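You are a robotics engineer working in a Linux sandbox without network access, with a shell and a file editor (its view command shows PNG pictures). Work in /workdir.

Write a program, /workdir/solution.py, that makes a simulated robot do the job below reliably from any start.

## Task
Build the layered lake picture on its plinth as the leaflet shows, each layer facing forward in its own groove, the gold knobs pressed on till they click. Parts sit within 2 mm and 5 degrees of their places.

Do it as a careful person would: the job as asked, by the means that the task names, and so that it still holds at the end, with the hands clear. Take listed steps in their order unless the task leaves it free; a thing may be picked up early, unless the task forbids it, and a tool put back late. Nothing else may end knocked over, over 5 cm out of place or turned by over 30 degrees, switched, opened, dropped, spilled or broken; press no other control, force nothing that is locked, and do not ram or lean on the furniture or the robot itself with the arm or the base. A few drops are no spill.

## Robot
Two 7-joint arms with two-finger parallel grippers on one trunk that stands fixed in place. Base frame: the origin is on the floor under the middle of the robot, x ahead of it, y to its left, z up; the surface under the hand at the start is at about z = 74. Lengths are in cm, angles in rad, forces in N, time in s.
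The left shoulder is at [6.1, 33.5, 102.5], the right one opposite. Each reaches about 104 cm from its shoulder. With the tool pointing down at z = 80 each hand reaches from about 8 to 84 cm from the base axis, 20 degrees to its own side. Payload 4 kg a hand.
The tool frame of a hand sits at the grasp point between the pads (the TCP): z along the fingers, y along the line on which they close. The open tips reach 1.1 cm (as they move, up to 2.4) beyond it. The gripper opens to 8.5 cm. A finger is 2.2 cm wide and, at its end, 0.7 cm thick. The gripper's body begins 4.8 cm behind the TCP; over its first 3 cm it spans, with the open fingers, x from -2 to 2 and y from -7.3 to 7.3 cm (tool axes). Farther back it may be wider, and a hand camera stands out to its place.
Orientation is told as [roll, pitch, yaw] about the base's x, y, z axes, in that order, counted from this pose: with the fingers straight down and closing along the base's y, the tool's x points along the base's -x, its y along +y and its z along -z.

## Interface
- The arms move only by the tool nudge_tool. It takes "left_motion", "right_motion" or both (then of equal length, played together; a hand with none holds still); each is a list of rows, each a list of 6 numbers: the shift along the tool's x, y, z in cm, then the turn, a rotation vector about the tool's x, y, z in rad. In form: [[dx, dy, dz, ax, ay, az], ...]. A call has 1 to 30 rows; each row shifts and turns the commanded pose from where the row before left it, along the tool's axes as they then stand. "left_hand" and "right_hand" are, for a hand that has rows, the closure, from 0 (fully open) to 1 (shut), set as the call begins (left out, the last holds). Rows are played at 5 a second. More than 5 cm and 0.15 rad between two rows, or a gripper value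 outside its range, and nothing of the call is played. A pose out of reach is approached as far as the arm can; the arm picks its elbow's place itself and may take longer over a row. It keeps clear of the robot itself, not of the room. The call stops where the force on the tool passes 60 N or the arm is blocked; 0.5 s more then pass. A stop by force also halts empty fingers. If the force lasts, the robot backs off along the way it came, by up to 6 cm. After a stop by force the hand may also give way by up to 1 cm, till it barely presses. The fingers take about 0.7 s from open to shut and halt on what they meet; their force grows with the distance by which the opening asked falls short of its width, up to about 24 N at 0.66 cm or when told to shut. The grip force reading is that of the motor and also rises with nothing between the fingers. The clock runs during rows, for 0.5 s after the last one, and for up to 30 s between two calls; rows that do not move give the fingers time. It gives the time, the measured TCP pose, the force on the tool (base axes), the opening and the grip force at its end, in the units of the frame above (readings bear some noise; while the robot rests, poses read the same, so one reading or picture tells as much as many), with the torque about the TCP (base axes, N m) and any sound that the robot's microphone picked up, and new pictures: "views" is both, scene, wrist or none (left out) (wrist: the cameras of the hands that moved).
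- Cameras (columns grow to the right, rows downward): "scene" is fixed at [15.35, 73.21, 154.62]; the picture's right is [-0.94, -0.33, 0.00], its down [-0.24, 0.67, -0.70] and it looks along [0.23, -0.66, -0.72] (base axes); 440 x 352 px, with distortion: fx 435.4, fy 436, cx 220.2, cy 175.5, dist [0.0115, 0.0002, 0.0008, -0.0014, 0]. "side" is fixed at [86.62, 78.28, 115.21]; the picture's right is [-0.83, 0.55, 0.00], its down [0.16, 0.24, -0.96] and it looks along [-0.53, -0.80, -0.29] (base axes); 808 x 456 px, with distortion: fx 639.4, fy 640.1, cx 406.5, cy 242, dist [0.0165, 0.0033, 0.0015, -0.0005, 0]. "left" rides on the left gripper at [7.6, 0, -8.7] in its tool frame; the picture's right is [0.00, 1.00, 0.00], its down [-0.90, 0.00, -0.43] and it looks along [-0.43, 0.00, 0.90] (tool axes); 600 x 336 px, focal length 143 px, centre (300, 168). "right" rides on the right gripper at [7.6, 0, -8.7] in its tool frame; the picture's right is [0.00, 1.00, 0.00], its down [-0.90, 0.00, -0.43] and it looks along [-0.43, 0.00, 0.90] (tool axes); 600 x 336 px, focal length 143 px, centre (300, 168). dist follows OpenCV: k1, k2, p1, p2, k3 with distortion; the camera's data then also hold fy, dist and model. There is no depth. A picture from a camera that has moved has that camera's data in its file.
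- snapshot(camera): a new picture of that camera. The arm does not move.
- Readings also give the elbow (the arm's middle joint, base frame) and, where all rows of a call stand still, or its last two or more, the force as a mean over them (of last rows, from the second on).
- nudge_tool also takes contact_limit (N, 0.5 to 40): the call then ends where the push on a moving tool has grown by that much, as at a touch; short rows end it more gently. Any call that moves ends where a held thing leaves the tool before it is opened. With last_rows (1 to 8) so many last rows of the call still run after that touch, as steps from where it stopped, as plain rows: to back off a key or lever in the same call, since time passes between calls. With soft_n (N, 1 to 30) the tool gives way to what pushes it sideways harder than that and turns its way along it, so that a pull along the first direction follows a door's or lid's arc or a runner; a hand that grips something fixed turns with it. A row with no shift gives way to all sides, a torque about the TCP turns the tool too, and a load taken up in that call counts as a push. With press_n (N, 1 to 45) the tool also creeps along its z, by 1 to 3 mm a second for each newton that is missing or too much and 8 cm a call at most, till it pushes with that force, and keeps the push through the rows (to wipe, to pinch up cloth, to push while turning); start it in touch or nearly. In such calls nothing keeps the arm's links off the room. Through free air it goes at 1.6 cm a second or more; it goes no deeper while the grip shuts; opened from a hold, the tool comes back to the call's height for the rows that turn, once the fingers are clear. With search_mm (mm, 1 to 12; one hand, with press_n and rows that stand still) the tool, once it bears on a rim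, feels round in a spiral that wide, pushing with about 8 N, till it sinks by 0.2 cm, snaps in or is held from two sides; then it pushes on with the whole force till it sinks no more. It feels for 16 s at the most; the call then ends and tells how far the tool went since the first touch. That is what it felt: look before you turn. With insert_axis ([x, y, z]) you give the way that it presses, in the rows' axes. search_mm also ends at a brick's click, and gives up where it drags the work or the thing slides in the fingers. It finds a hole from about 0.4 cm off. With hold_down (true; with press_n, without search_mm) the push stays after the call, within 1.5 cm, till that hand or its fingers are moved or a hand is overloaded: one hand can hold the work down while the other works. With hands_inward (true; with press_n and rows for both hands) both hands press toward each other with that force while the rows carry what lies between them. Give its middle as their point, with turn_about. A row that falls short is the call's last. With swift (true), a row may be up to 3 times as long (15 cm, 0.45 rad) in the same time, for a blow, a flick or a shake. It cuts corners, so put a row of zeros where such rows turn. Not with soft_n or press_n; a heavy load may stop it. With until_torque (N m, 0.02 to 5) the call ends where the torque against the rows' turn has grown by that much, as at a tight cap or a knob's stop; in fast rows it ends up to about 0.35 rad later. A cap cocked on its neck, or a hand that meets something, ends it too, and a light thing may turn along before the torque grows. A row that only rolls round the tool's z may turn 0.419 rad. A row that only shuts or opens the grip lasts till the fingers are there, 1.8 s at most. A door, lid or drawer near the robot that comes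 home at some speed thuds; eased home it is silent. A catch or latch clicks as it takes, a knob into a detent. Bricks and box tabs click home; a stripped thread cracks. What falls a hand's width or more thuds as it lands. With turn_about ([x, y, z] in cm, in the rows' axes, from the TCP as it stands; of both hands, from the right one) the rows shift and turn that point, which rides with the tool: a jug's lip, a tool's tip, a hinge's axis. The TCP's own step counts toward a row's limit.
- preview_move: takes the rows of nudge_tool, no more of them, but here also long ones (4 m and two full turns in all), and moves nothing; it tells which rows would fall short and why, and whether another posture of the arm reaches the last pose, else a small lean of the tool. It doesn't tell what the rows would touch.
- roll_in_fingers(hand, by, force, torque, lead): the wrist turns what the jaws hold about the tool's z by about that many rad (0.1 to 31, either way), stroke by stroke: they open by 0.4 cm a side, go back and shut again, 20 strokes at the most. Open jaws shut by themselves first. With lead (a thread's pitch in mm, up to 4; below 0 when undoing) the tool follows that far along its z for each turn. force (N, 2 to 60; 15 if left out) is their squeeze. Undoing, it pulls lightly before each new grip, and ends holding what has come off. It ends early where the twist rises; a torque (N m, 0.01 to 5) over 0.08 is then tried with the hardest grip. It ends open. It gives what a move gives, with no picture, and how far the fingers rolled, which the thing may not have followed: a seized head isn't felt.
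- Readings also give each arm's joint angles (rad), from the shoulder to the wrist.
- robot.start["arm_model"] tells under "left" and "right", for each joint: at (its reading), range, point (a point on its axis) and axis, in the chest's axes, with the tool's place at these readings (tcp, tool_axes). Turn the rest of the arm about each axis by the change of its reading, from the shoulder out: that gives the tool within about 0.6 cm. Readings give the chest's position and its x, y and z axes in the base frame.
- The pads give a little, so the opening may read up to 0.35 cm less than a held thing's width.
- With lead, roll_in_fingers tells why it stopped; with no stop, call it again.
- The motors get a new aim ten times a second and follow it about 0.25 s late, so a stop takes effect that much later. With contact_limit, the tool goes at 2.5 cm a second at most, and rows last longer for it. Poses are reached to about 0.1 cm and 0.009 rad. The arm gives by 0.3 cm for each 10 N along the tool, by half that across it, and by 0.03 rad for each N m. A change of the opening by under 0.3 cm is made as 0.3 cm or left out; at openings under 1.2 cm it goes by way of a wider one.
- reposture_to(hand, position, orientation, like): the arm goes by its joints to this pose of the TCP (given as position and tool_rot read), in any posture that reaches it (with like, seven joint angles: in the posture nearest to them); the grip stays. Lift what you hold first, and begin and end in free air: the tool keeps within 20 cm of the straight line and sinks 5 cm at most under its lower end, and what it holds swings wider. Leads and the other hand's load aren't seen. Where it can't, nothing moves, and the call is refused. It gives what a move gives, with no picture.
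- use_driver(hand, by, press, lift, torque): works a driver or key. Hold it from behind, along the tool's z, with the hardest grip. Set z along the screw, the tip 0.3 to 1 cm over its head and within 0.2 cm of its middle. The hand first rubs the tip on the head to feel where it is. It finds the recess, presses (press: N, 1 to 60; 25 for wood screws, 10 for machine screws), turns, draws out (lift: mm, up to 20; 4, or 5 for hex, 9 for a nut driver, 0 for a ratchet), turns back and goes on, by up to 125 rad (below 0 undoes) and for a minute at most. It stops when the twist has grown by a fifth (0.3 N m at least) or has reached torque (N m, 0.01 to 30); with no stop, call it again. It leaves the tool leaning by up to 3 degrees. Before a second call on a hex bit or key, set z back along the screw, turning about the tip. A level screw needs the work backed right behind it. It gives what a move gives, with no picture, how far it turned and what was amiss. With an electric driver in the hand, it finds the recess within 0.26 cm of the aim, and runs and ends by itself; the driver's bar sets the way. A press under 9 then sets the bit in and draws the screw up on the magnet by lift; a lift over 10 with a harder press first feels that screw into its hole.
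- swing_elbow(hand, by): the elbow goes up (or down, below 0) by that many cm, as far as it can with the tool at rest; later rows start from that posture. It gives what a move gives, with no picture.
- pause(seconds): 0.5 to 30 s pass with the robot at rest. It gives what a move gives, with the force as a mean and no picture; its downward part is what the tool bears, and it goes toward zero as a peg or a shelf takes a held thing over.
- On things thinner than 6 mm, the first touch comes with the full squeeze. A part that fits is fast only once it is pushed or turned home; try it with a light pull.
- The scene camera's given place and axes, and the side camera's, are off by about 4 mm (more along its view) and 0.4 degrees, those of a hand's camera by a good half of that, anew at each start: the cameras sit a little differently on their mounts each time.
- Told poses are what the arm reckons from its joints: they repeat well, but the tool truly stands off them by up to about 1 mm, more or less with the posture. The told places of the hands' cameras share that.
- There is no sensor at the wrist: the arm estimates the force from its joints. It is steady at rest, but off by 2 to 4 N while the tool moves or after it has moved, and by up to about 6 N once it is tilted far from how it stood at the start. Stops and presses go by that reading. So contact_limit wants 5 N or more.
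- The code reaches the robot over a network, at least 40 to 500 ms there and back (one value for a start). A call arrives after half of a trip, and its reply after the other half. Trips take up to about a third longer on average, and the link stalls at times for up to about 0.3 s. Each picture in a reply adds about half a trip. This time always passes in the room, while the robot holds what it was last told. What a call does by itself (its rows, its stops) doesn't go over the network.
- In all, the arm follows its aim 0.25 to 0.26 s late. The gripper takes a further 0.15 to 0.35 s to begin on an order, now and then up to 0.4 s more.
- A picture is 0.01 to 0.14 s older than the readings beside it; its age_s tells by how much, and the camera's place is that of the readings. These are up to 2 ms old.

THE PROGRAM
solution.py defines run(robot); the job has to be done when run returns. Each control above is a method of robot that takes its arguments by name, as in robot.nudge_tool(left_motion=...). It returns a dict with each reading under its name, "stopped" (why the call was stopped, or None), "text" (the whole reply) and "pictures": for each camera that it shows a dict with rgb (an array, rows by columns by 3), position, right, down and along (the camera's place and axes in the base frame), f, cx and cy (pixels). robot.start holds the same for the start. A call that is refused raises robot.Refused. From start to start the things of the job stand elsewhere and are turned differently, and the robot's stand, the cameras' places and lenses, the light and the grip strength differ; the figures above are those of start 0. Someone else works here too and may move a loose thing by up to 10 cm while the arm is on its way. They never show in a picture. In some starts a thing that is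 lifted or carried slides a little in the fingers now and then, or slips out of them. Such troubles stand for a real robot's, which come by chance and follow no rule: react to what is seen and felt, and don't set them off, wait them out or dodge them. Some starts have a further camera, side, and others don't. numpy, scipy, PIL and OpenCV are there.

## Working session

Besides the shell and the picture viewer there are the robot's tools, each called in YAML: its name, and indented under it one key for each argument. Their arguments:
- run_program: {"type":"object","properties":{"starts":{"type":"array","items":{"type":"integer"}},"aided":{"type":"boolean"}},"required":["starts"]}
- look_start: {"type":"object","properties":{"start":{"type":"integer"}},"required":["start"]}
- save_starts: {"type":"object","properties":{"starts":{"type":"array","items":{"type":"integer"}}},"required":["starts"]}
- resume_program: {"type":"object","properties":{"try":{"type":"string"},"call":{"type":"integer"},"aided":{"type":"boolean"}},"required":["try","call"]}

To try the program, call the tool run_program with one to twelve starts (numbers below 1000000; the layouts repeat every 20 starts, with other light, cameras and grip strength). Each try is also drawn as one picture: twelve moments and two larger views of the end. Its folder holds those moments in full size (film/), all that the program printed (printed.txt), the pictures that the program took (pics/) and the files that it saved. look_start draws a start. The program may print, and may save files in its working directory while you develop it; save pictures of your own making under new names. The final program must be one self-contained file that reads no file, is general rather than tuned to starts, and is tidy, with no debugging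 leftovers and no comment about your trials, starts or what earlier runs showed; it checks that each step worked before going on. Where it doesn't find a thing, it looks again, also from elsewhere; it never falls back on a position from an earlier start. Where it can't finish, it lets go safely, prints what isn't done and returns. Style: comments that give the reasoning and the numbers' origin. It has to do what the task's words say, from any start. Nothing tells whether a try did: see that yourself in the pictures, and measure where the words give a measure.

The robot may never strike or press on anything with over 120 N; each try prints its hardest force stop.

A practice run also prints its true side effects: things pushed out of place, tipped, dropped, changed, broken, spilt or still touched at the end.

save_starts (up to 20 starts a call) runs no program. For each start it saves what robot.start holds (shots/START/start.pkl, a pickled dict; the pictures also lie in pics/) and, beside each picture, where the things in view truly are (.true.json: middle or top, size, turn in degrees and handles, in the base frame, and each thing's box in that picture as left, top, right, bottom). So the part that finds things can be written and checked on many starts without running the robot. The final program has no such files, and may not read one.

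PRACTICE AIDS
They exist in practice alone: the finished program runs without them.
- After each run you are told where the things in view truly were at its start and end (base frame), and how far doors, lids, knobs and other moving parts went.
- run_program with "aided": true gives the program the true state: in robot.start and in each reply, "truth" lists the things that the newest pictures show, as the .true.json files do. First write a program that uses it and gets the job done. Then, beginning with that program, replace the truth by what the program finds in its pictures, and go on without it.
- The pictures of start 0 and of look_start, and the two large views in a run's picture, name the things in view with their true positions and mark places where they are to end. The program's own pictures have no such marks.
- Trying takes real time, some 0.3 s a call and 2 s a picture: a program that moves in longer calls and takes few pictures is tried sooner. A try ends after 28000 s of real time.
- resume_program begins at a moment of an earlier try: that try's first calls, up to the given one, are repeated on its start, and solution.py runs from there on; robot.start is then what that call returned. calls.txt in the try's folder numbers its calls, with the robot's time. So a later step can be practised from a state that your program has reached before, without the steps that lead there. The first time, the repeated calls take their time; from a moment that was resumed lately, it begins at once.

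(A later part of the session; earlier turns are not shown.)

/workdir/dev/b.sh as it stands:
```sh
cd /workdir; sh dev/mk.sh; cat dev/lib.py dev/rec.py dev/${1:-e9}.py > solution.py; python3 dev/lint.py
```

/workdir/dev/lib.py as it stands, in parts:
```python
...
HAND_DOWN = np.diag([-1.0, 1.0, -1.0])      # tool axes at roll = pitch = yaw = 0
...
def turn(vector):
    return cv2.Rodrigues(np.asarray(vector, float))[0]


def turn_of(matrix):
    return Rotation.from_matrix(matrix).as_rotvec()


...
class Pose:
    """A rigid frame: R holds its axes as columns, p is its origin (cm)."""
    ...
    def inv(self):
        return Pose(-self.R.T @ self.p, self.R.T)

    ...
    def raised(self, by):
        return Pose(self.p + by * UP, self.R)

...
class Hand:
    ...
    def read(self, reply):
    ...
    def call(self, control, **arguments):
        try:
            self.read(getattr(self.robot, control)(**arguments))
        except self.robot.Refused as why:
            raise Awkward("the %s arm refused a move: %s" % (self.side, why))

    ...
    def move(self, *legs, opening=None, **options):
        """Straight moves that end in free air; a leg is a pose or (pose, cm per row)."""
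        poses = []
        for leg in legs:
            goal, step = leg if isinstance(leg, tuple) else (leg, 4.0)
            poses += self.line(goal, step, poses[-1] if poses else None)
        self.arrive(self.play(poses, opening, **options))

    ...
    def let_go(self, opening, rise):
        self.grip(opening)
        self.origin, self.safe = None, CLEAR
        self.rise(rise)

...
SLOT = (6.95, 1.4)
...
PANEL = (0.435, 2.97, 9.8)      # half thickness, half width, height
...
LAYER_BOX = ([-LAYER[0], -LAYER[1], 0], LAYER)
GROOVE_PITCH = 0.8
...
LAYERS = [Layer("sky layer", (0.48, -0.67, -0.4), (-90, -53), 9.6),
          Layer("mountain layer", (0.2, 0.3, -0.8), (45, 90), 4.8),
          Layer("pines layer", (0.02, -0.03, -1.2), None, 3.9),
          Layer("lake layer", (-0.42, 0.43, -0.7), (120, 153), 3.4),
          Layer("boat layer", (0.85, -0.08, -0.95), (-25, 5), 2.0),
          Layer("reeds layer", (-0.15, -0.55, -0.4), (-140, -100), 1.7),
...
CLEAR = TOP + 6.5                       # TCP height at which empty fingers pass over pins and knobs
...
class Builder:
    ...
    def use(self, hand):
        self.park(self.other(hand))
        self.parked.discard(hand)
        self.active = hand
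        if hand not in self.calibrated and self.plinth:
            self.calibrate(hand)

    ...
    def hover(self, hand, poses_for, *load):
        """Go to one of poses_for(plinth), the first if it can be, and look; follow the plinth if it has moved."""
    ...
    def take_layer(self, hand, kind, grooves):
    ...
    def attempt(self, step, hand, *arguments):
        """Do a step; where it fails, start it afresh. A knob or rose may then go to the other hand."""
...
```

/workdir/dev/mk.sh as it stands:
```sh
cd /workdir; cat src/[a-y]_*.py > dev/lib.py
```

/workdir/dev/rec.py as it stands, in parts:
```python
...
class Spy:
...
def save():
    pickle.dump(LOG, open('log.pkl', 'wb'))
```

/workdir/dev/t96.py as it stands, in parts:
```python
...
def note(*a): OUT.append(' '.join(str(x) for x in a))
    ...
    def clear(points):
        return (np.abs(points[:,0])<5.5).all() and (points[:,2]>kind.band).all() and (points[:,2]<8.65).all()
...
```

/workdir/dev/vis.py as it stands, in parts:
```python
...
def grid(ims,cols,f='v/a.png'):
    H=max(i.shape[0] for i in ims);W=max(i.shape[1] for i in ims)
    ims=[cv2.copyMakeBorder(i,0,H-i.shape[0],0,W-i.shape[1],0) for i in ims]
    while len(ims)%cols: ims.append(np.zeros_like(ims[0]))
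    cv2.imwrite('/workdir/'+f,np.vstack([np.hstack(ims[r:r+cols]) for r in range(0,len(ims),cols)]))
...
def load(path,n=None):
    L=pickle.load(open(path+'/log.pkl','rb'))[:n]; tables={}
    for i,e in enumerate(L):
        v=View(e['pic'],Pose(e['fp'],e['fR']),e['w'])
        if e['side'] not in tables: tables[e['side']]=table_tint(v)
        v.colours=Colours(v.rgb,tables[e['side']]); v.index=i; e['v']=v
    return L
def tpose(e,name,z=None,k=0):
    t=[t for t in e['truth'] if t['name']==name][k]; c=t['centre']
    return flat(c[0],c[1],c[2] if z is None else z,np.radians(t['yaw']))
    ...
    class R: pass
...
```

```bash
cd /workdir; cat > dev/e18.py <<'EOF'

def run(robot):
    robot=Spy(robot); b=Builder(robot)
    try:
        b.attempt(b.survey,b.right); b.attempt(b.set_side,b.right); b.attempt(b.set_side,b.right); h=b.left
        b.attempt(b.set_layer,h,LAYERS[0])
        for kind,y,lean in ((LAYERS[1],6.3,0.06),(LAYERS[2],7.2,0.14),(LAYERS[3],8.3,0.2)):
            groove = Pose([0, SLOT[1] + GROOVE_PITCH * (3 - LAYERS.index(kind)), 0])
            b.use(h); b.astray=False
            held=b.take_layer(h,kind,[groove]); h.safe=CLEAR+8.5; h.move((h.aim.raised(1.6),0.8))
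            view = b.hover(h, lambda plinth: [plinth * Pose([0, 7.5, PANEL[2] + 3.5]) * held.inv], held, *LAYER_BOX)
            at=b.plinth*Pose([0,y,3.6],turn([lean,0,0]))*held.inv
            h.move(at.raised(8),at); h.let_go(1.5,8); h.call('pause',seconds=1)
            last=at*held; first=b.set_layer; flag=[1]
            def fallen(hand,*a):
                if flag: flag.clear(); b.last=last; b.astray=True
                return first(hand,*a)
            b.attempt(fallen,h,kind)
        print('done')
    except Exception:
        note(traceback.format_exc()[-900:]); print('CRASH',traceback.format_exc()[-200:])
    finally: save()
EOF
sh dev/b.sh e18
```

```text
never used: ['TRUTH', 'build', 'os', 'run', 'truth']
unused in run {'view'}
unused in cue {'view'}
```

run_program:
  starts: [2,8,15,4]
  aided: true

```text
start 2: the program ran to its end; ended at 755 s after 407 calls; force stops 0; side effects: none; picture: runs/034_start2/film.png
truly, at the start (base frame, cm): picture plinth middle [39.2, 2.7, 75.2], turned 52.0 degrees; grooved frame side middle [51.5, -16.3, 81.5], turned -90.0 degrees; grooved frame side middle [51.5, -23.3, 81.5], turned -90.0 degrees; window mount middle [34.7, 27.9, 79.6], turned -88.0 degrees; reeds layer middle [42.3, 28.2, 79.6], turned -88.0 degrees; boat layer middle [49.9, 28.5, 79.6], turned -88.0 degrees; lake layer middle [30.9, 27.8, 79.6], turned -88.0 degrees; pines layer middle [53.7, 28.7, 79.6], turned -88.0 degrees; mountain layer middle [38.5, 28.1, 79.6], turned -88.0 degrees; sky layer middle [46.1, 28.4, 79.6], turned -88.0 degrees; open top plate middle [44.0, -31.3, 75.9], turned 0.0 degrees; pegged paper rose middle [32.3, -30.6, 76.1], turned 161.0 degrees; pegged paper rose middle [40.3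, -16.8, 76.4], turned 44.0 degrees; gold knob middle [27.4, -25.5, 74.9], turned -102.0 degrees; gold knob middle [36.2, -9.6, 74.9], turned 178.0 degrees; picture frame board middle [44.0, -23.5, 75.2], turned -90.0 degrees
truly, at the end (base frame, cm): picture plinth middle [39.2, 2.6, 75.2], turned 53.0 degrees; grooved frame side middle [42.1, 8.8, 81.5], turned -127.0 degrees; grooved frame side middle [34.0, -1.9, 81.5], turned 53.0 degrees; window mount middle [34.7, 27.9, 79.6], turned -88.0 degrees; reeds layer middle [42.3, 28.2, 79.6], turned -88.0 degrees; boat layer middle [49.9, 28.5, 79.6], turned -88.0 degrees; lake layer middle [38.1, 3.5, 81.2], turned 53.0 degrees; pines layer middle [37.5, 4.0, 81.2], turned 53.0 degrees; mountain layer middle [36.8, 4.4, 81.2], turned 53.0 degrees; sky layer middle [36.2, 4.9, 81.2], turned 53.0 degrees; open top plate middle [44.0, -31.3, 75.9], turned 0.0 degrees; pegged paper rose middle [32.3, -30.6, 76.1], turned 161.0 degrees; pegged paper rose middle [40.3, -16.8, 76.4], turned 44.0 degrees; gold knob middle [27.4, -25.5, 74.9], turned -102.0 degrees; gold knob middle [36.2, -9.6, 74.9], turned 178.0 degrees; picture layer board middle [42.3, 28.2, 75.0], turned -88.0 degrees
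!! fallen the mountain layer can't be gripped as it lies
!! fallen the pines layer can't be gripped as it lies
!! fallen the lake layer can't be gripped as it lies
done

start 8: the program ran to its end; ended at 508 s after 288 calls; force stops 0; side effects: none; picture: runs/034_start8/film.png
truly, at the start (base frame, cm): picture plinth middle [52.0, -2.4, 75.2], turned -83.0 degrees; grooved frame side middle [56.5, -21.2, 81.5], turned -90.0 degrees; grooved frame side middle [56.5, -28.2, 81.5], turned -90.0 degrees; window mount middle [39.2, 23.5, 79.6], turned -88.0 degrees; reeds layer middle [46.8, 23.8, 79.6], turned -88.0 degrees; boat layer middle [54.4, 24.0, 79.6], turned -88.0 degrees; lake layer middle [35.4, 23.4, 79.6], turned -88.0 degrees; pines layer middle [58.2, 24.1, 79.6], turned -88.0 degrees; mountain layer middle [43.0, 23.7, 79.6], turned -88.0 degrees; sky layer middle [50.6, 23.9, 79.6], turned -88.0 degrees; open top plate middle [49.0, -36.3, 75.9], turned 0.0 degrees; pegged paper rose middle [47.8, -25.7, 76.1], turned 95.0 degrees; pegged paper rose middle [34.1, -21.6, 75.3], turned -17.0 degrees; gold knob middle [38.0, -10.4, 75.0], turned 126.0 degrees; gold knob middle [36.0, -35.5, 75.8], turned 106.0 degrees; picture layer board middle [46.8, 23.8, 75.0], turned -88.0 degrees
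truly, at the end (base frame, cm): picture plinth middle [52.1, -2.4, 75.2], turned -83.0 degrees; grooved frame side middle [52.6, 4.4, 81.5], turned -83.0 degrees; grooved frame side middle [54.3, -8.9, 81.5], turned 96.0 degrees; window mount middle [39.2, 23.5, 79.6], turned -88.0 degrees; reeds layer middle [46.8, 23.8, 79.6], turned -88.0 degrees; boat layer middle [54.4, 24.0, 79.6], turned -88.0 degrees; lake layer middle [35.4, 23.4, 79.6], turned -88.0 degrees; pines layer middle [58.2, 24.1, 79.6], turned -88.0 degrees; mountain layer middle [63.4, -1.0, 74.1], turned -83.0 degrees; sky layer middle [55.9, -2.0, 81.2], turned -83.0 degrees; open top plate middle [49.0, -36.3, 75.9], turned 0.0 degrees; pegged paper rose middle [47.8, -25.7, 76.1], turned 95.0 degrees; pegged paper rose middle [34.1, -21.6, 75.3], turned -17.0 degrees; gold knob middle [38.0, -10.4, 75.0], turned 126.0 degrees; gold knob middle [36.0, -35.5, 75.8], turned 106.0 degrees; picture frame board middle [49.0, -28.5, 75.2], turned -90.0 degrees
!! fallen the mountain layer can't be gripped as it lies
!! fallen the mountain layer can't be gripped as it lies
!! fallen the mountain layer can't be gripped as it lies
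!! fallen the mountain layer can't be gripped as it lies
!! fallen the mountain layer can't be gripped as it lies
!! fallen the mountain layer can't be gripped as it lies
!! fallen the mountain layer can't be gripped as it lies
!! fallen the mountain layer can't be gripped as it lies
!! fallen the mountain layer can't be gripped as it lies
!! fallen the mountain layer can't be gripped as it lies
!! fallen the mountain layer can't be gripped as it lies
!! fallen the mountain layer can't be gripped as it lies
CRASH in run
    b.attempt(fallen,h,kind)
    ~~~~~~~~~^^^^^^^^^^^^^^^
  File "solution.py", line 2633, in attempt
    raise GiveUp(reason)
<run_path>.GiveUp: the mountain layer can't be gripped as it lies

start 15: the program ran to its end; ended at 922 s after 432 calls; force stops 0; side effects: none; picture: runs/034_start15/film.png
truly, at the start (base frame, cm): picture plinth middle [38.6, 9.6, 75.2], turned 9.0 degrees; grooved frame side middle [46.5, -11.2, 81.5], turned -90.0 degrees; grooved frame side middle [46.5, -18.2, 81.5], turned -90.0 degrees; window mount middle [30.8, 32.2, 79.6], turned -94.0 degrees; reeds layer middle [38.4, 31.7, 79.6], turned -94.0 degrees; boat layer middle [46.0, 31.2, 79.6], turned -94.0 degrees; lake layer middle [27.0, 32.5, 79.6], turned -94.0 degrees; pines layer middle [49.7, 30.9, 79.6], turned -94.0 degrees; mountain layer middle [34.6, 32.0, 79.6], turned -94.0 degrees; sky layer middle [42.2, 31.4, 79.6], turned -94.0 degrees; open top plate middle [39.0, -26.3, 75.9], turned 0.0 degrees; pegged paper rose middle [38.9, -4.7, 74.8], turned -22.0 degrees; pegged paper rose middle [47.1, -1.3, 75.3], turned -145.0 degrees; gold knob middle [22.6, -10.1, 74.9], turned 88.0 degrees; gold knob middle [28.5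, -8.1, 75.8], turned -158.0 degrees; lake picture leaflet middle [68.5, 0.4, 87.3], turned -85.0 degrees
truly, at the end (base frame, cm): picture plinth middle [38.6, 9.6, 75.2], turned 9.0 degrees; grooved frame side middle [45.5, 12.1, 81.5], turned -171.0 degrees; grooved frame side middle [31.3, 9.9, 81.6], turned 9.0 degrees; window mount middle [30.8, 32.3, 79.6], turned -94.0 degrees; reeds layer middle [38.4, 32.5, 79.6], turned -94.0 degrees; boat layer middle [46.0, 31.2, 79.6], turned -94.0 degrees; lake layer middle [38.4, 11.2, 81.9], turned 10.0 degrees; pines layer middle [38.3, 11.8, 81.2], turned 9.0 degrees; mountain layer middle [38.2, 12.5, 81.2], turned 9.0 degrees; sky layer middle [38.1, 13.3, 81.2], turned 9.0 degrees; open top plate middle [39.2, -26.3, 75.9], turned 0.0 degrees; pegged paper rose middle [38.9, -4.7, 74.8], turned -22.0 degrees; pegged paper rose middle [47.1, -1.3, 75.3], turned -145.0 degrees; gold knob middle [22.6, -10.1, 74.9], turned 88.0 degrees; gold knob middle [28.7, -8.1, 75.8], turned -158.0 degrees; picture layer board middle [38.4, 31.7, 75.0], turned -94.0 degrees
!! fallen the mountain layer can't be gripped as it lies
!! fallen the lake layer can't be gripped as it lies
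CRASH ~^^^^^^^^^^^^^^^^^^^^^^^^^^^^^^^^^^^^^^^
  File "solution.py", line 1976, in seat_layer
    raise GiveUp("the %s sticks in its grooves" % name)
<run_path>.GiveUp: the lake layer sticks in its grooves

start 4: the program ran to its end; ended at 636 s after 359 calls; force stops 0; side effects: none; picture: runs/034_start4/film.png
truly, at the start (base frame, cm): picture plinth middle [42.7, -3.2, 75.2], turned 119.0 degrees; grooved frame side middle [46.5, -22.0, 81.5], turned -91.0 degrees; grooved frame side middle [46.4, -29.0, 81.5], turned -91.0 degrees; window mount middle [31.4, 23.5, 79.6], turned -90.0 degrees; reeds layer middle [39.0, 23.5, 79.6], turned -90.0 degrees; boat layer middle [46.6, 23.5, 79.6], turned -90.0 degrees; lake layer middle [27.6, 23.5, 79.6], turned -90.0 degrees; pines layer middle [50.4, 23.5, 79.6], turned -90.0 degrees; mountain layer middle [35.2, 23.5, 79.6], turned -90.0 degrees; sky layer middle [42.8, 23.5, 79.6], turned -90.0 degrees; open top plate middle [38.8, -36.9, 75.9], turned -1.0 degrees; pegged paper rose middle [30.1, -19.9, 76.4], turned -35.0 degrees; pegged paper rose middle [40.1, -23.4, 76.1], turned 178.0 degrees; gold knob middle [26.5, -30.8, 75.8], turned 90.0 degrees; gold knob middle [29.0, -10.8, 75.0], turned 160.0 degrees; lake picture leaflet middle [67.5, -10.8, 87.3], turned -82.0 degrees
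truly, at the end (base frame, cm): picture plinth middle [42.6, -3.2, 75.2], turned 119.0 degrees; grooved frame side middle [38.2, 2.0, 81.5], turned -61.0 degrees; grooved frame side middle [44.6, -9.8, 81.5], turned 119.0 degrees; window mount middle [31.4, 23.5, 79.6], turned -90.0 degrees; reeds layer middle [39.0, 23.5, 79.6], turned -90.0 degrees; boat layer middle [46.6, 23.5, 79.6], turned -90.0 degrees; lake layer middle [27.6, 23.5, 79.6], turned -90.0 degrees; pines layer middle [50.4, 23.5, 79.6], turned -90.0 degrees; mountain layer middle [38.1, -6.2, 78.8], turned 118.0 degrees; sky layer middle [39.4, -5.1, 81.2], turned 118.0 degrees; open top plate middle [38.8, -36.9, 75.9], turned -1.0 degrees; pegged paper rose middle [30.1, -19.9, 76.4], turned -35.0 degrees; pegged paper rose middle [40.1, -23.4, 76.1], turned 178.0 degrees; gold knob middle [26.5, -30.8, 75.8], turned 90.0 degrees; gold knob middle [29.0, -10.8, 75.0], turned 160.0 degrees; lake picture leaflet middle [67.5, -10.8, 87.3], turned -82.0 degrees
!! fallen the mountain layer can't be gripped as it lies
!! fallen the mountain layer can't be gripped as it lies
!! fallen the mountain layer can't be gripped as it lies
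!! fallen the mountain layer can't be gripped as it lies
!! fallen the mountain layer can't be gripped as it lies
!! fallen the mountain layer can't be gripped as it lies
!! fallen the mountain layer can't be gripped as it lies
!! fallen the mountain layer can't be gripped as it lies
!! fallen the mountain layer can't be gripped as it lies
!! fallen the mountain layer can't be gripped as it lies
!! fallen the mountain layer can't be gripped as it lies
!! fallen the mountain layer can't be gripped as it lies
CRASH in run
    b.attempt(fallen,h,kind)
    ~~~~~~~~~^^^^^^^^^^^^^^^
  File "solution.py", line 2633, in attempt
    raise GiveUp(reason)
<run_path>.GiveUp: the mountain layer can't be gripped as it lies
```

```bash
cd /workdir; for s in 2 8 4 15; do echo "## $s"; awk '/== fallen/{f=1} f' runs/034_start$s/notes.txt | grep "found\|plan cost\|tip\|near\|gripped\|ends\|blocked\|!!" | cut -c1-130 | head -$([ $s = 15 ] && echo 34 || echo 14); done
```

```text
## 2
  found 43 [34.79  5.67 78.81] tilt 10 yaw 53 223 440
  plan cost inf FAIL
  tip right [34.79  5.66 85.94] [31.1   8.44 85.94] lean 0
  tipped [0.   0.   0.01] [-0.08  0.13 -0.37]
!! fallen the mountain layer can't be gripped as it lies 157 
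  found 52 [30.12  9.19 74.69] tilt 88 yaw 51 423 440
  plan cost 27.0 right [-4.05 -1.95  9.12] [0. 1. 0.] 0.97 tilt 4 3
  near 3 55 [0.12 0.   0.06] [-1.05  0.18 -0.19] [0.01 0.02 0.01] 322 330
  gripped 1.00 40 N [ 0.07  0.04 -0.06]
  near 3 59 [-0.1  -0.2  -0.01] [ 0.8   0.33 -0.12] [0.03 0.01 0.03] 244 260
  gripped 0.29 34 N [-0.    0.03  0.02]
  gripped 0.23 34 N [-0.09  0.03  0.01]
  found 73 [34.49  5.97 78.74] tilt 15 yaw 53 259 440
  plan cost inf FAIL
## 8
  found 34 [63.49 -1.05 74.19] tilt 90 yaw -83 306 330
  plan cost inf FAIL
!! fallen the mountain layer can't be gripped as it lies 132 
  found 41 [63.5  -1.05 74.19] tilt 90 yaw -83 303 330
  plan cost inf FAIL
!! fallen the mountain layer can't be gripped as it lies 146 
  found 48 [63.48 -1.06 74.21] tilt 90 yaw -83 328 330
  plan cost inf FAIL
!! fallen the mountain layer can't be gripped as it lies 160 
  found 55 [63.5  -1.05 74.17] tilt 90 yaw -83 314 330
  plan cost inf FAIL
!! fallen the mountain layer can't be gripped as it lies 174 
  found 62 [63.5  -1.06 74.2 ] tilt 90 yaw -83 330 330
  plan cost inf FAIL
## 4
  found 43 [38.26 -6.07 78.76] tilt 10 yaw 118 296 440
  plan cost inf FAIL
!! fallen the mountain layer can't be gripped as it lies 142 
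  found 52 [38.24 -6.07 78.79] tilt 10 yaw 118 291 440
  plan cost inf FAIL
!! fallen the mountain layer can't be gripped as it lies 160 
  found 69 [38.2  -6.06 78.79] tilt 10 yaw 118 290 440
  plan cost inf FAIL
!! fallen the mountain layer can't be gripped as it lies 195 
  found 78 [38.24 -6.08 78.78] tilt 10 yaw 118 292 440
  plan cost inf FAIL
!! fallen the mountain layer can't be gripped as it lies 213 
  found 87 [38.24 -6.07 78.75] tilt 10 yaw 118 290 440
  plan cost inf FAIL
## 15
  found 38 [37.4  14.95 78.78] tilt 11 yaw 9 333 440
  plan cost inf FAIL
  tip left [37.44 14.84 85.9 ] [36.68 19.62 85.9 ] lean 0
  tipped [ 0.    0.   -0.08] [-0.05  0.09 -0.47]
!! fallen the mountain layer can't be gripped as it lies 138 
  found 47 [36.55 20.52 75.07] tilt 91 yaw 7 424 440
  plan cost 64.3 right [-5.96 -1.95  7.35] [0. 1. 0.] 0.97 tilt 1 1
  near 3 50 [-0.01  0.12 -0.15] [-2.47  0.63  1.31] [0.02 0.07 0.06] 135 135
  gripped 0.84 29 N [-0.02  0.03 -0.61]
  near 3 54 [ 0.01  0.76 -0.18] [ 4.11  0.68 -1.24] [0.02 0.01 0.03] 277 282
  gripped 0.29 24 N [-0.01 -0.03  0.05]
  gripped 0.24 23 N [ 0.05  0.02 -0.  ]
  found 68 [37.72 15.36 78.68] tilt 16 yaw 9 331 440
  plan cost 40.1 left [5.96 2.19 8.39] [ 0.   -0.9  -0.43] 0.97 tilt 48 2
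  near 3 71 [ 0.03 -0.15 -0.67] [-0.29 -0.24  0.23] [0.02 0.03 0.01] 243 274
  gripped 0.84 29 N [0.   0.04 0.01]
  near 2 74 [ 0.46 -0.78 -0.63] [-3.16 -0.39  0.14] [0.06 0.02 0.05] 147 193
  gripped 0.29 23 N [-0.02 -0.04  0.05]
  blocked [0.09 0.04 9.47]
  blocked [0.07 0.04 9.48]
  blocked [0.02 0.08 9.5 ]
  blocked [0.02 0.05 9.51]
  gripped 0.29 24 N [ 0.02  0.02 -0.02]
  found 92 [37.87 15.91 78.5 ] tilt 22 yaw 9 352 440
  plan cost 66.6 left [5.96 2.19 7.82] [ 0.   -0.9  -0.43] 0.97 tilt 42 2
  tip left [38.03 14.9  85.34] [36.96 21.46 85.34] lean 0
  tipped [ 0.    0.   -0.03] [0.04 0.14 0.09]
!! fallen the lake layer can't be gripped as it lies 329 
  found 101 [37.58 21.21 74.95] tilt 90 yaw -2 436 440
  plan cost 79.8 left [ 5.96 -1.95  5.62] [0. 1. 0.] 0.97 tilt 0 0
  near 3 104 [-0.02 -0.02 -0.01] [-0.37 -0.3  -0.48] [0.01 0.02 0.01] 214 219
  gripped 0.84 28 N [-0.07  0.   -0.22]
  near 3 108 [ 0.27  0.61 -0.12] [-0.11 -0.25  0.15] [0.02 0.02 0.04] 194 274
  gripped 0.29 24 N [-0.01 -0.08  0.11]
```

```bash
cd /workdir; awk '/near 2 74/{f=1} f' runs/034_start15/notes.txt | grep -v "swing\|repos\|sought\|give\|^  File\|^    " | cut -c1-150 | head -75
```

```text
  near 2 74 [ 0.46 -0.78 -0.63] [-3.16 -0.39  0.14] [0.06 0.02 0.05] 147 193
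  gripped 0.29 23 N [-0.02 -0.04  0.05]
  ~true in hand 75 pines layer [1.39 0.09 4.38] tilt 34
  ~true in hand 76 pines layer [1.46 0.04 4.4 ] tilt 1
  plinth 76 [-0.   -0.11 -0.02] 0.21 [0.04 0.03] 75 96
  slid 76 0.00 0.9 5 5
  slid 76 0.00 0.9 5 5
  blocked [0.09 0.04 9.47]
  ~true in hand 77 pines layer [1.42 0.13 4.4 ] tilt 1
  plinth 77 [-0.06 -0.01 -0.  ] -0.00 [0.05 0.03] 73 96
  slid 77 0.00 0.4 5 5
  blocked [0.07 0.04 9.48]
  ~true in hand 78 pines layer [1.46 0.09 4.35] tilt 1
  plinth 78 [ 0.08  0.   -0.  ] 0.10 [0.05 0.03] 79 96
  slid 78 0.00 0.2 5 5
  blocked [0.02 0.08 9.5 ]
  ~true in hand 79 pines layer [1.45 0.06 4.42] tilt 1
  plinth 79 [-0.02  0.   -0.01] -0.06 [0.05 0.03] 78 96
  slid 79 0.00 0.1 5 5
  blocked [0.02 0.05 9.51]
  ~true in hand 80 pines layer [1.44 0.12 4.38] tilt 1
  plinth 80 [-0.05  0.02 -0.  ] 0.06 [0.05 0.03] 73 96
  slid 80 0.00 0.0 5 5
  plinth 81 [-0.07  0.01 -0.02] 0.28 [0.05 0.01] 68 91
lake layer 82 [ 0.03 -0.01 -0.03] [0.   0.   0.21] [0.02 0.03] 38 38 
  gripped 0.29 24 N [ 0.02  0.02 -0.02]
  ~true in hand 83 lake layer [1.21 0.03 4.79] tilt 0
  ~true in hand 84 lake layer [1.12 0.09 4.8 ] tilt 0
  plinth 84 [0.13 0.1  0.  ] -0.44 [0.04 0.03] 80 96
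   #306 t624 pause r {'seconds': 1} [ 42.39 -47.5  105.16] F [ 0.9 -1.   0.4] w 0.0  [ 0.08  0.22  0.58  1.63 -0.12  1.33  2.09]
== fallen ['lake layer'] left 306 t624
  found 92 [37.87 15.91 78.5 ] tilt 22 yaw 9 352 440
  plan cost 66.6 left [5.96 2.19 7.82] [ 0.   -0.9  -0.43] 0.97 tilt 42 2
  tip left [38.03 14.9  85.34] [36.96 21.46 85.34] lean 0
   #327 t674 nudge l {'contact_limit': 5} [38.03 14.79 85.33] F [-0.6 -0.6  1.8] w 0.0 stopped in row 19 (left hand): the force on the tool changed by
  tipped [ 0.    0.   -0.03] [0.04 0.14 0.09]
!! fallen the lake layer can't be gripped as it lies 329 
== fallen ['lake layer'] left 331 t684
  found 101 [37.58 21.21 74.95] tilt 90 yaw -2 436 440
  plan cost 79.8 left [ 5.96 -1.95  5.62] [0. 1. 0.] 0.97 tilt 0 0
  near 3 104 [-0.02 -0.02 -0.01] [-0.37 -0.3  -0.48] [0.01 0.02 0.01] 214 219
   #356 t745 nudge l {'contact_limit': 8} [43.44 21.81 77.18] F [0.7 0.3 3.3] w 2.21 stopped in row 11 (left hand): the force on the tool changed by a
  gripped 0.84 28 N [-0.07  0.   -0.22]
  ~true in hand 105 lake layer [-0.8  -6.    2.11] tilt 90
  near 3 108 [ 0.27  0.61 -0.12] [-0.11 -0.25  0.15] [0.02 0.02 0.04] 194 274
  gripped 0.29 24 N [-0.01 -0.08  0.11]
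  ~true in hand 109 lake layer [ 0.19 -0.03  4.55] tilt 44
  ~true in hand 110 lake layer [0.11 0.1  4.53] tilt 1
  plinth 110 [-0.12 -0.07 -0.04] 0.30 [0.02 0.02] 110 141
  slid 110 0.00 0.4 5 5
  slid 110 0.00 0.4 5 5
   #393 t825 nudge r {'contact_limit': 5} [33.89 10.34 89.94] F [-0.3 -0.6  0.8] w 0.0 stopped in row 26 (right hand): the force on the tool changed b
   #397 t834 nudge r {'contact_limit': 5} [42.8  11.79 90.21] F [-0.6 -1.6  1.4] w 0.0 stopped in row 23 (right hand): the force on the tool changed b
  ends [np.float64(1.5671609166740126), np.float64(1.8373365957369714)]
   #401 t845 nudge r {'contact_limit': 5} [42.83 11.85 89.76] F [-0.8 -0.3  0.7] w 0.0 stopped in row 30 (right hand): the force on the tool changed b
   #406 t858 nudge r {'contact_limit': 5} [33.89 10.33 89.65] F [-0.8 -0.3  1.6] w 0.0 stopped in row 30 (right hand): the force on the tool changed b
   #411 t871 nudge r {'contact_limit': 5} [42.85 11.8  88.9 ] F [ 0.3 -1.   0.9] w 0.0 stopped in row 7 (right hand): the force on the tool changed by
  ends [np.float64(1.2771609166740205), np.float64(0.5273365957369833)]
   #415 t882 nudge r {'contact_limit': 5} [33.89 10.39 89.66] F [-0.6 -0.9  1.8] w 0.0 stopped in row 30 (right hand): the force on the tool changed b
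   #420 t895 nudge r {'contact_limit': 5} [33.89 10.33 89.51] F [-0.1 -0.9  2.5] w 0.0 stopped in row 29 (right hand): the force on the tool changed b
   #425 t908 nudge r {'contact_limit': 5} [42.77 11.84 88.86] F [-1.  -1.2  2.1] w 0.0 stopped in row 7 (right hand): the force on the tool changed by
  ends [np.float64(1.13716091667402), np.float64(0.4873365957369771)]
   #429 t919 nudge r {'contact_limit': 5} [33.84 10.38 89.57] F [ 0.4 -0.3  2.3] w 0.0 stopped in row 30 (right hand): the force on the tool changed b
Traceback (most recent call last):
<run_path>.GiveUp: the lake layer sticks in its grooves
```

View /workdir/runs/034_start15/film.png

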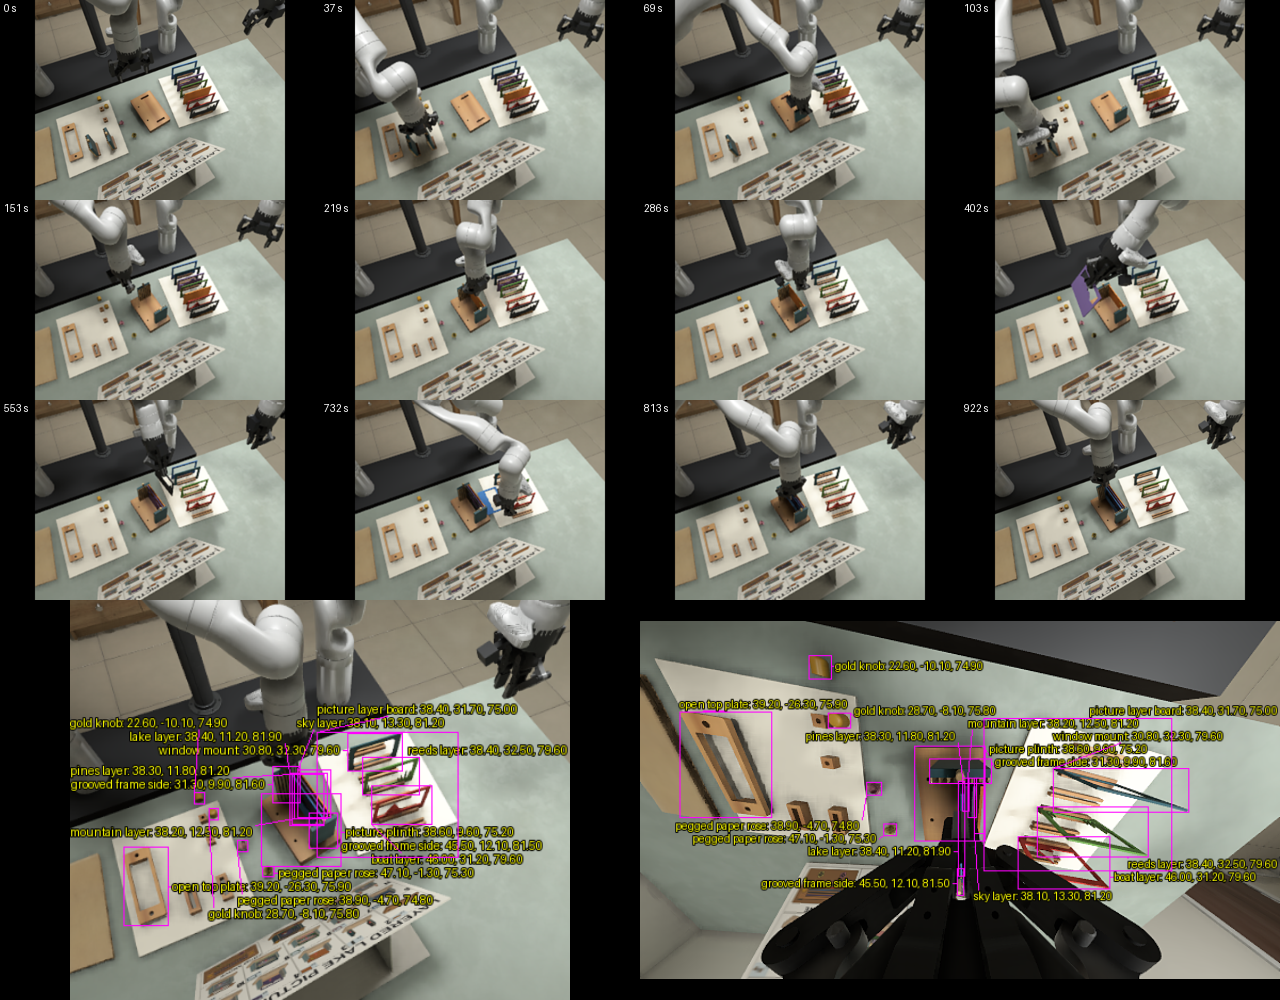

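```bash
cd /workdir; grep -n "side top\|rim \|plinth [0-9]\|fed\|miss" runs/034_start15/notes.txt | cut -c1-120 | head -24; python3 - <<'EOF'
import pickle,numpy as np
L=pickle.load(open('/workdir/runs/034_start15/log.pkl','rb'))
last=None
for i,e in enumerate(L):
    r=[(t['name'][:5],t['centre'],t['yaw'],t['tilt']) for t in e['truth'] if t['name'] in('grooved frame side',) and t['centre'][1]>5]
    if len(r)==2 and r!=last: print(i,e['tag'][:22],r); last=r
EOF
```

```text
15:  plinth 9 [ 0.12  0.13 -0.01] 0.20 [0.02 0.03] 91 100
17:  rim -0.06
18:  miss [0. 0. 0.] [-0.01 -0.    1.28] 0.06
20:  miss [-0.13  0.    0.  ] [ 0.07 -0.07  1.33] 0.01
22:  miss [0.13 0.   0.  ] [-0.05  0.1   1.33] 0.01
23:  fed [-0.07  0.11  0.  ] [-0.06 -0.16  0.11] 1.23 1.30
24:  plinth 10 [-0.07 -0.15  0.04] -0.31 [0.01 0.01] 167 175
25:  side top 10 [-0.03 -0.01 -0.13] 34 44
37:  plinth 17 [-0.    0.17 -0.12] 0.55 [0.02 0.03] 76 84
39:  rim -0.05
40:  fed [0. 0. 0.] [0.01 0.01 0.06] 1.29 1.30
41:  plinth 18 [-0.05 -0.1  -0.08] -0.24 [0.01 0.01] 162 174
42:  side top 18 [ 0.19  0.01 -0.14] 31 44
51:  plinth 26 [-0.02  0.    0.  ] 0.07 [0.02 0.02] 120 129
58:  plinth 27 [-0.02 -0.01  0.02] -0.20 [0.01 0.01] 146 155
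63:  plinth 30 [ 0.05  0.03 -0.01] 0.13 [0.01 0.02] 124 129
89:  plinth 56 [0.01 0.   0.  ] -0.17 [0.01 0.02] 139 144
96:  plinth 57 [-0.02 -0.    0.02] 0.04 [0.01 0.01] 161 171
101:  plinth 60 [-0.   -0.01 -0.02] -0.09 [0.01 0.02] 124 129
115:  plinth 76 [-0.   -0.11 -0.02] 0.21 [0.04 0.03] 75 96
122:  plinth 77 [-0.06 -0.01 -0.  ] -0.00 [0.05 0.03] 73 96
128:  plinth 78 [ 0.08  0.   -0.  ] 0.10 [0.05 0.03] 79 96
134:  plinth 79 [-0.02  0.   -0.01] -0.06 [0.05 0.03] 78 96
140:  plinth 80 [-0.05  0.02 -0.  ] 0.06 [0.05 0.03] 73 96
17 hover<plug_side [('groov', [45.0, 12.0, 81.5], -171.0, 0), ('groov', [31.8, 9.9, 86.1], 9.0, 0)]
18 look_down<right_side [('groov', [45.0, 12.0, 81.5], -171.0, 0), ('groov', [31.8, 9.9, 81.5], 10.0, 0)]
39 attempt<run [('groov', [45.0, 12.0, 81.5], -170.0, 0), ('groov', [31.8, 9.9, 81.5], 9.0, 0)]
57 set_layer<fallen [('groov', [45.1, 12.0, 81.5], -171.0, 0), ('groov', [31.8, 9.9, 81.5], 9.0, 0)]
81 set_layer<fallen [('groov', [45.0, 12.0, 81.5], -171.0, 0), ('groov', [31.8, 9.9, 81.5], 9.0, 0)]
```

```bash
cd /workdir; awk '/near 3 108/{f=1} f' runs/034_start15/notes.txt | cut -c1-170 | head -20; python3 - <<'EOF'
exec(open('/workdir/dev/vis.py').read())
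L=load('/workdir/runs/034_start15')
print(len(L))
for i in (26,56,76,80,110):
    e=L[i]; pl=tpose(e,'picture plinth',76.4); v=e['v']
    t=[t for t in e['truth'] if 'layer' in t['name'] and t['centre'][2]>88]
    print(i,e['side'],pl.inv(v.tool.p),np.degrees(turn_of((pl.R.T@v.tool.R)@HAND_DOWN)),[(pl.inv(u['centre']),u['yaw'],u['tilt']) for u in t],e['q'])
grid([cv2.resize(L[i]['v'].rgb[:,:,::-1],None,fx=1.5,fy=1.5) for i in (110,80)],1)
EOF
```

```text
  near 3 108 [ 0.27  0.61 -0.12] [-0.11 -0.25  0.15] [0.02 0.02 0.04] 194 274
  gripped 0.29 24 N [-0.01 -0.08  0.11]
  ~true in hand 109 lake layer [ 0.19 -0.03  4.55] tilt 44
   #380 t798 repos r {'hand': 'right'} [ 39.     5.06 108.68] F [-0.7 -1.5 -0.5] w 0.24  [ 0.82  0.47 -0.05  1.11  0.02  1.56  2.43]
  ~true in hand 110 lake layer [0.11 0.1  4.53] tilt 1
  plinth 110 [-0.12 -0.07 -0.04] 0.30 [0.02 0.02] 110 141
  slid 110 0.00 0.4 5 5
  slid 110 0.00 0.4 5 5
  give 0.00 0.00 False
  give -0.03 0.06 False
  give -0.07 0.06 False
  give -0.04 0.06 False
   #393 t825 nudge r {'contact_limit': 5} [33.89 10.34 89.94] F [-0.3 -0.6  0.8] w 0.0 stopped in row 26 (right hand): the force on the tool changed by as much as was ask
   #397 t834 nudge r {'contact_limit': 5} [42.8  11.79 90.21] F [-0.6 -1.6  1.4] w 0.0 stopped in row 23 (right hand): the force on the tool changed by as much as was ask
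  ends [np.float64(1.5671609166740126), np.float64(1.8373365957369714)]
   #401 t845 nudge r {'contact_limit': 5} [42.83 11.85 89.76] F [-0.8 -0.3  0.7] w 0.0 stopped in row 30 (right hand): the force on the tool changed by as much as was ask
   #406 t858 nudge r {'contact_limit': 5} [33.89 10.33 89.65] F [-0.8 -0.3  1.6] w 0.0 stopped in row 30 (right hand): the force on the tool changed by as much as was ask
   #411 t871 nudge r {'contact_limit': 5} [42.85 11.8  88.9 ] F [ 0.3 -1.   0.9] w 0.0 stopped in row 7 (right hand): the force on the tool changed by as much as was aske
  ends [np.float64(1.2771609166740205), np.float64(0.5273365957369833)]
   #415 t882 nudge r {'contact_limit': 5} [33.89 10.39 89.66] F [-0.6 -0.9  1.8] w 0.0 stopped in row 30 (right hand): the force on the tool changed by as much as was ask
111
26 left [-0.06  7.52 22.52] [ 0.08 -0.05 -0.01] [(array([-0.03,  7.5 , 18.1 ]), 9.0, 0)] [ 0.27  0.18 -0.24  1.86  0.05  1.11  2.46]
56 left [ 0.03  7.55 22.44] [  -0.04    0.27 -179.82] [(array([ 0.07,  7.48, 17.9 ]), 9.0, 0)] [ 0.53  0.17  0.07  1.87 -0.01  1.11 -0.62]
76 right [-0.91  7.59 22.89] [  0.14 -25.82  -0.34] [(array([-0.31,  7.64, 18.3 ]), 9.0, 1)] [ 1.16  0.55 -0.11  1.4   0.53  1.04  1.81]
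80 right [-1.09  7.44 22.87] [ -0.11 -26.42  -0.27] [(array([-0.42,  7.56, 18.3 ]), 9.0, 1)] [ 1.15  0.54 -0.13  1.41  0.56  1.04  1.78]
110 right [ 0.11  7.49 22.43] [ 0.07  0.14 -0.24] [(array([-0.01,  7.6 , 17.9 ]), 9.0, 1)] [ 0.98  0.73 -0.05  0.97  0.03  1.44  2.27][ WARN:0@3.361] global loadsave.cpp:1063 imwrite_ Unsupported depth image for selected encoder is fallbacked to CV_8U.
```

View /workdir/v/a.png

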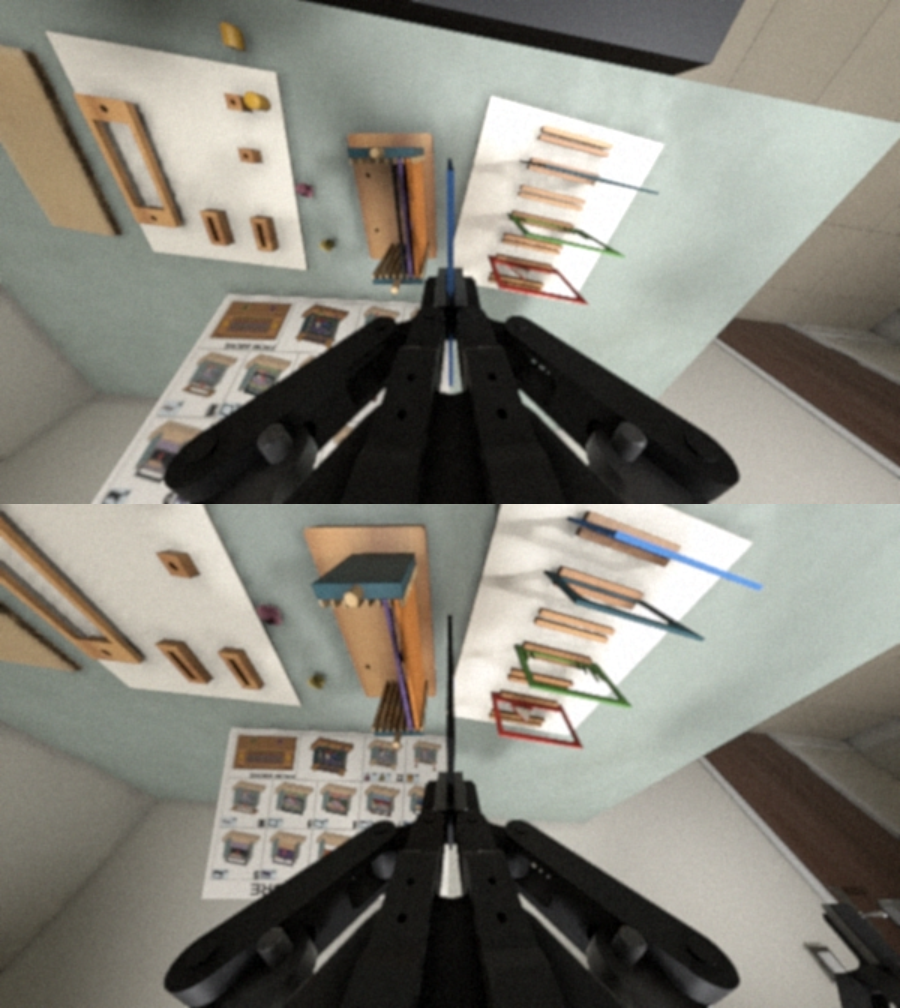

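```bash
cd /workdir; ls runs/034_start15/film runs/034_start15/pics | head -30; ls runs/034_start15/pics | tail -4; tail -42 runs/034_start15/calls.txt | head -12
```

```text
runs/034_start15/film:
00_0s.png
01_37s.png
02_69s.png
03_103s.png
04_151s.png
05_219s.png
06_286s.png
07_402s.png
08_553s.png
09_732s.png
10_813s.png
11_922s.png

runs/034_start15/pics:
000_left.json
000_left.png
000_right.json
000_right.png
000_scene.json
000_scene.png
000_side.json
000_side.png
003_right.json
003_right.png
006_right.json
006_right.png
010_right.json
010_right.png
012_right.json
422_right.json
422_right.png
433_right.json
433_right.png
390 816.0 s nudge_tool
391 817.4 s nudge_tool
392 818.6 s nudge_tool
393 824.9 s nudge_tool
394 826.1 s nudge_tool
395 827.7 s nudge_tool
396 828.9 s nudge_tool
397 834.5 s nudge_tool
398 835.6 s nudge_tool
399 836.8 s nudge_tool
400 838.0 s nudge_tool
401 845.0 s nudge_tool
```

```bash
cd /workdir; python3 - <<'EOF'
import cv2,json,numpy as np,glob
fs=sorted(glob.glob('runs/034_start15/pics/*_right.png'))[-3:]; print(fs)
ims=[cv2.resize(cv2.imread(f)[20:260,200:400],None,fx=2.6,fy=2.6,interpolation=cv2.INTER_CUBIC) for f in fs]
cv2.imwrite('v/a.png',np.hstack(ims))
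EOF
grep -n "lake layer\|grooved" runs/034_start15/printed.txt | head -3; python3 - <<'EOF'
import json,glob
for f in sorted(glob.glob('/workdir/runs/034_start15/pics/*_right.json'))[-2:]:
    J=json.load(open(f)); print(f[-16:],list(J)[:14])
EOF
```

```text
['runs/034_start15/pics/417_right.png', 'runs/034_start15/pics/422_right.png', 'runs/034_start15/pics/433_right.png']
2:!! fallen the lake layer can't be gripped as it lies
6:<run_path>.GiveUp: the lake layer sticks in its grooves
s/422_right.json ['position', 'right', 'down', 'along', 'f', 'cx', 'cy', 'age_s']
s/433_right.json ['position', 'right', 'down', 'along', 'f', 'cx', 'cy', 'age_s']
```

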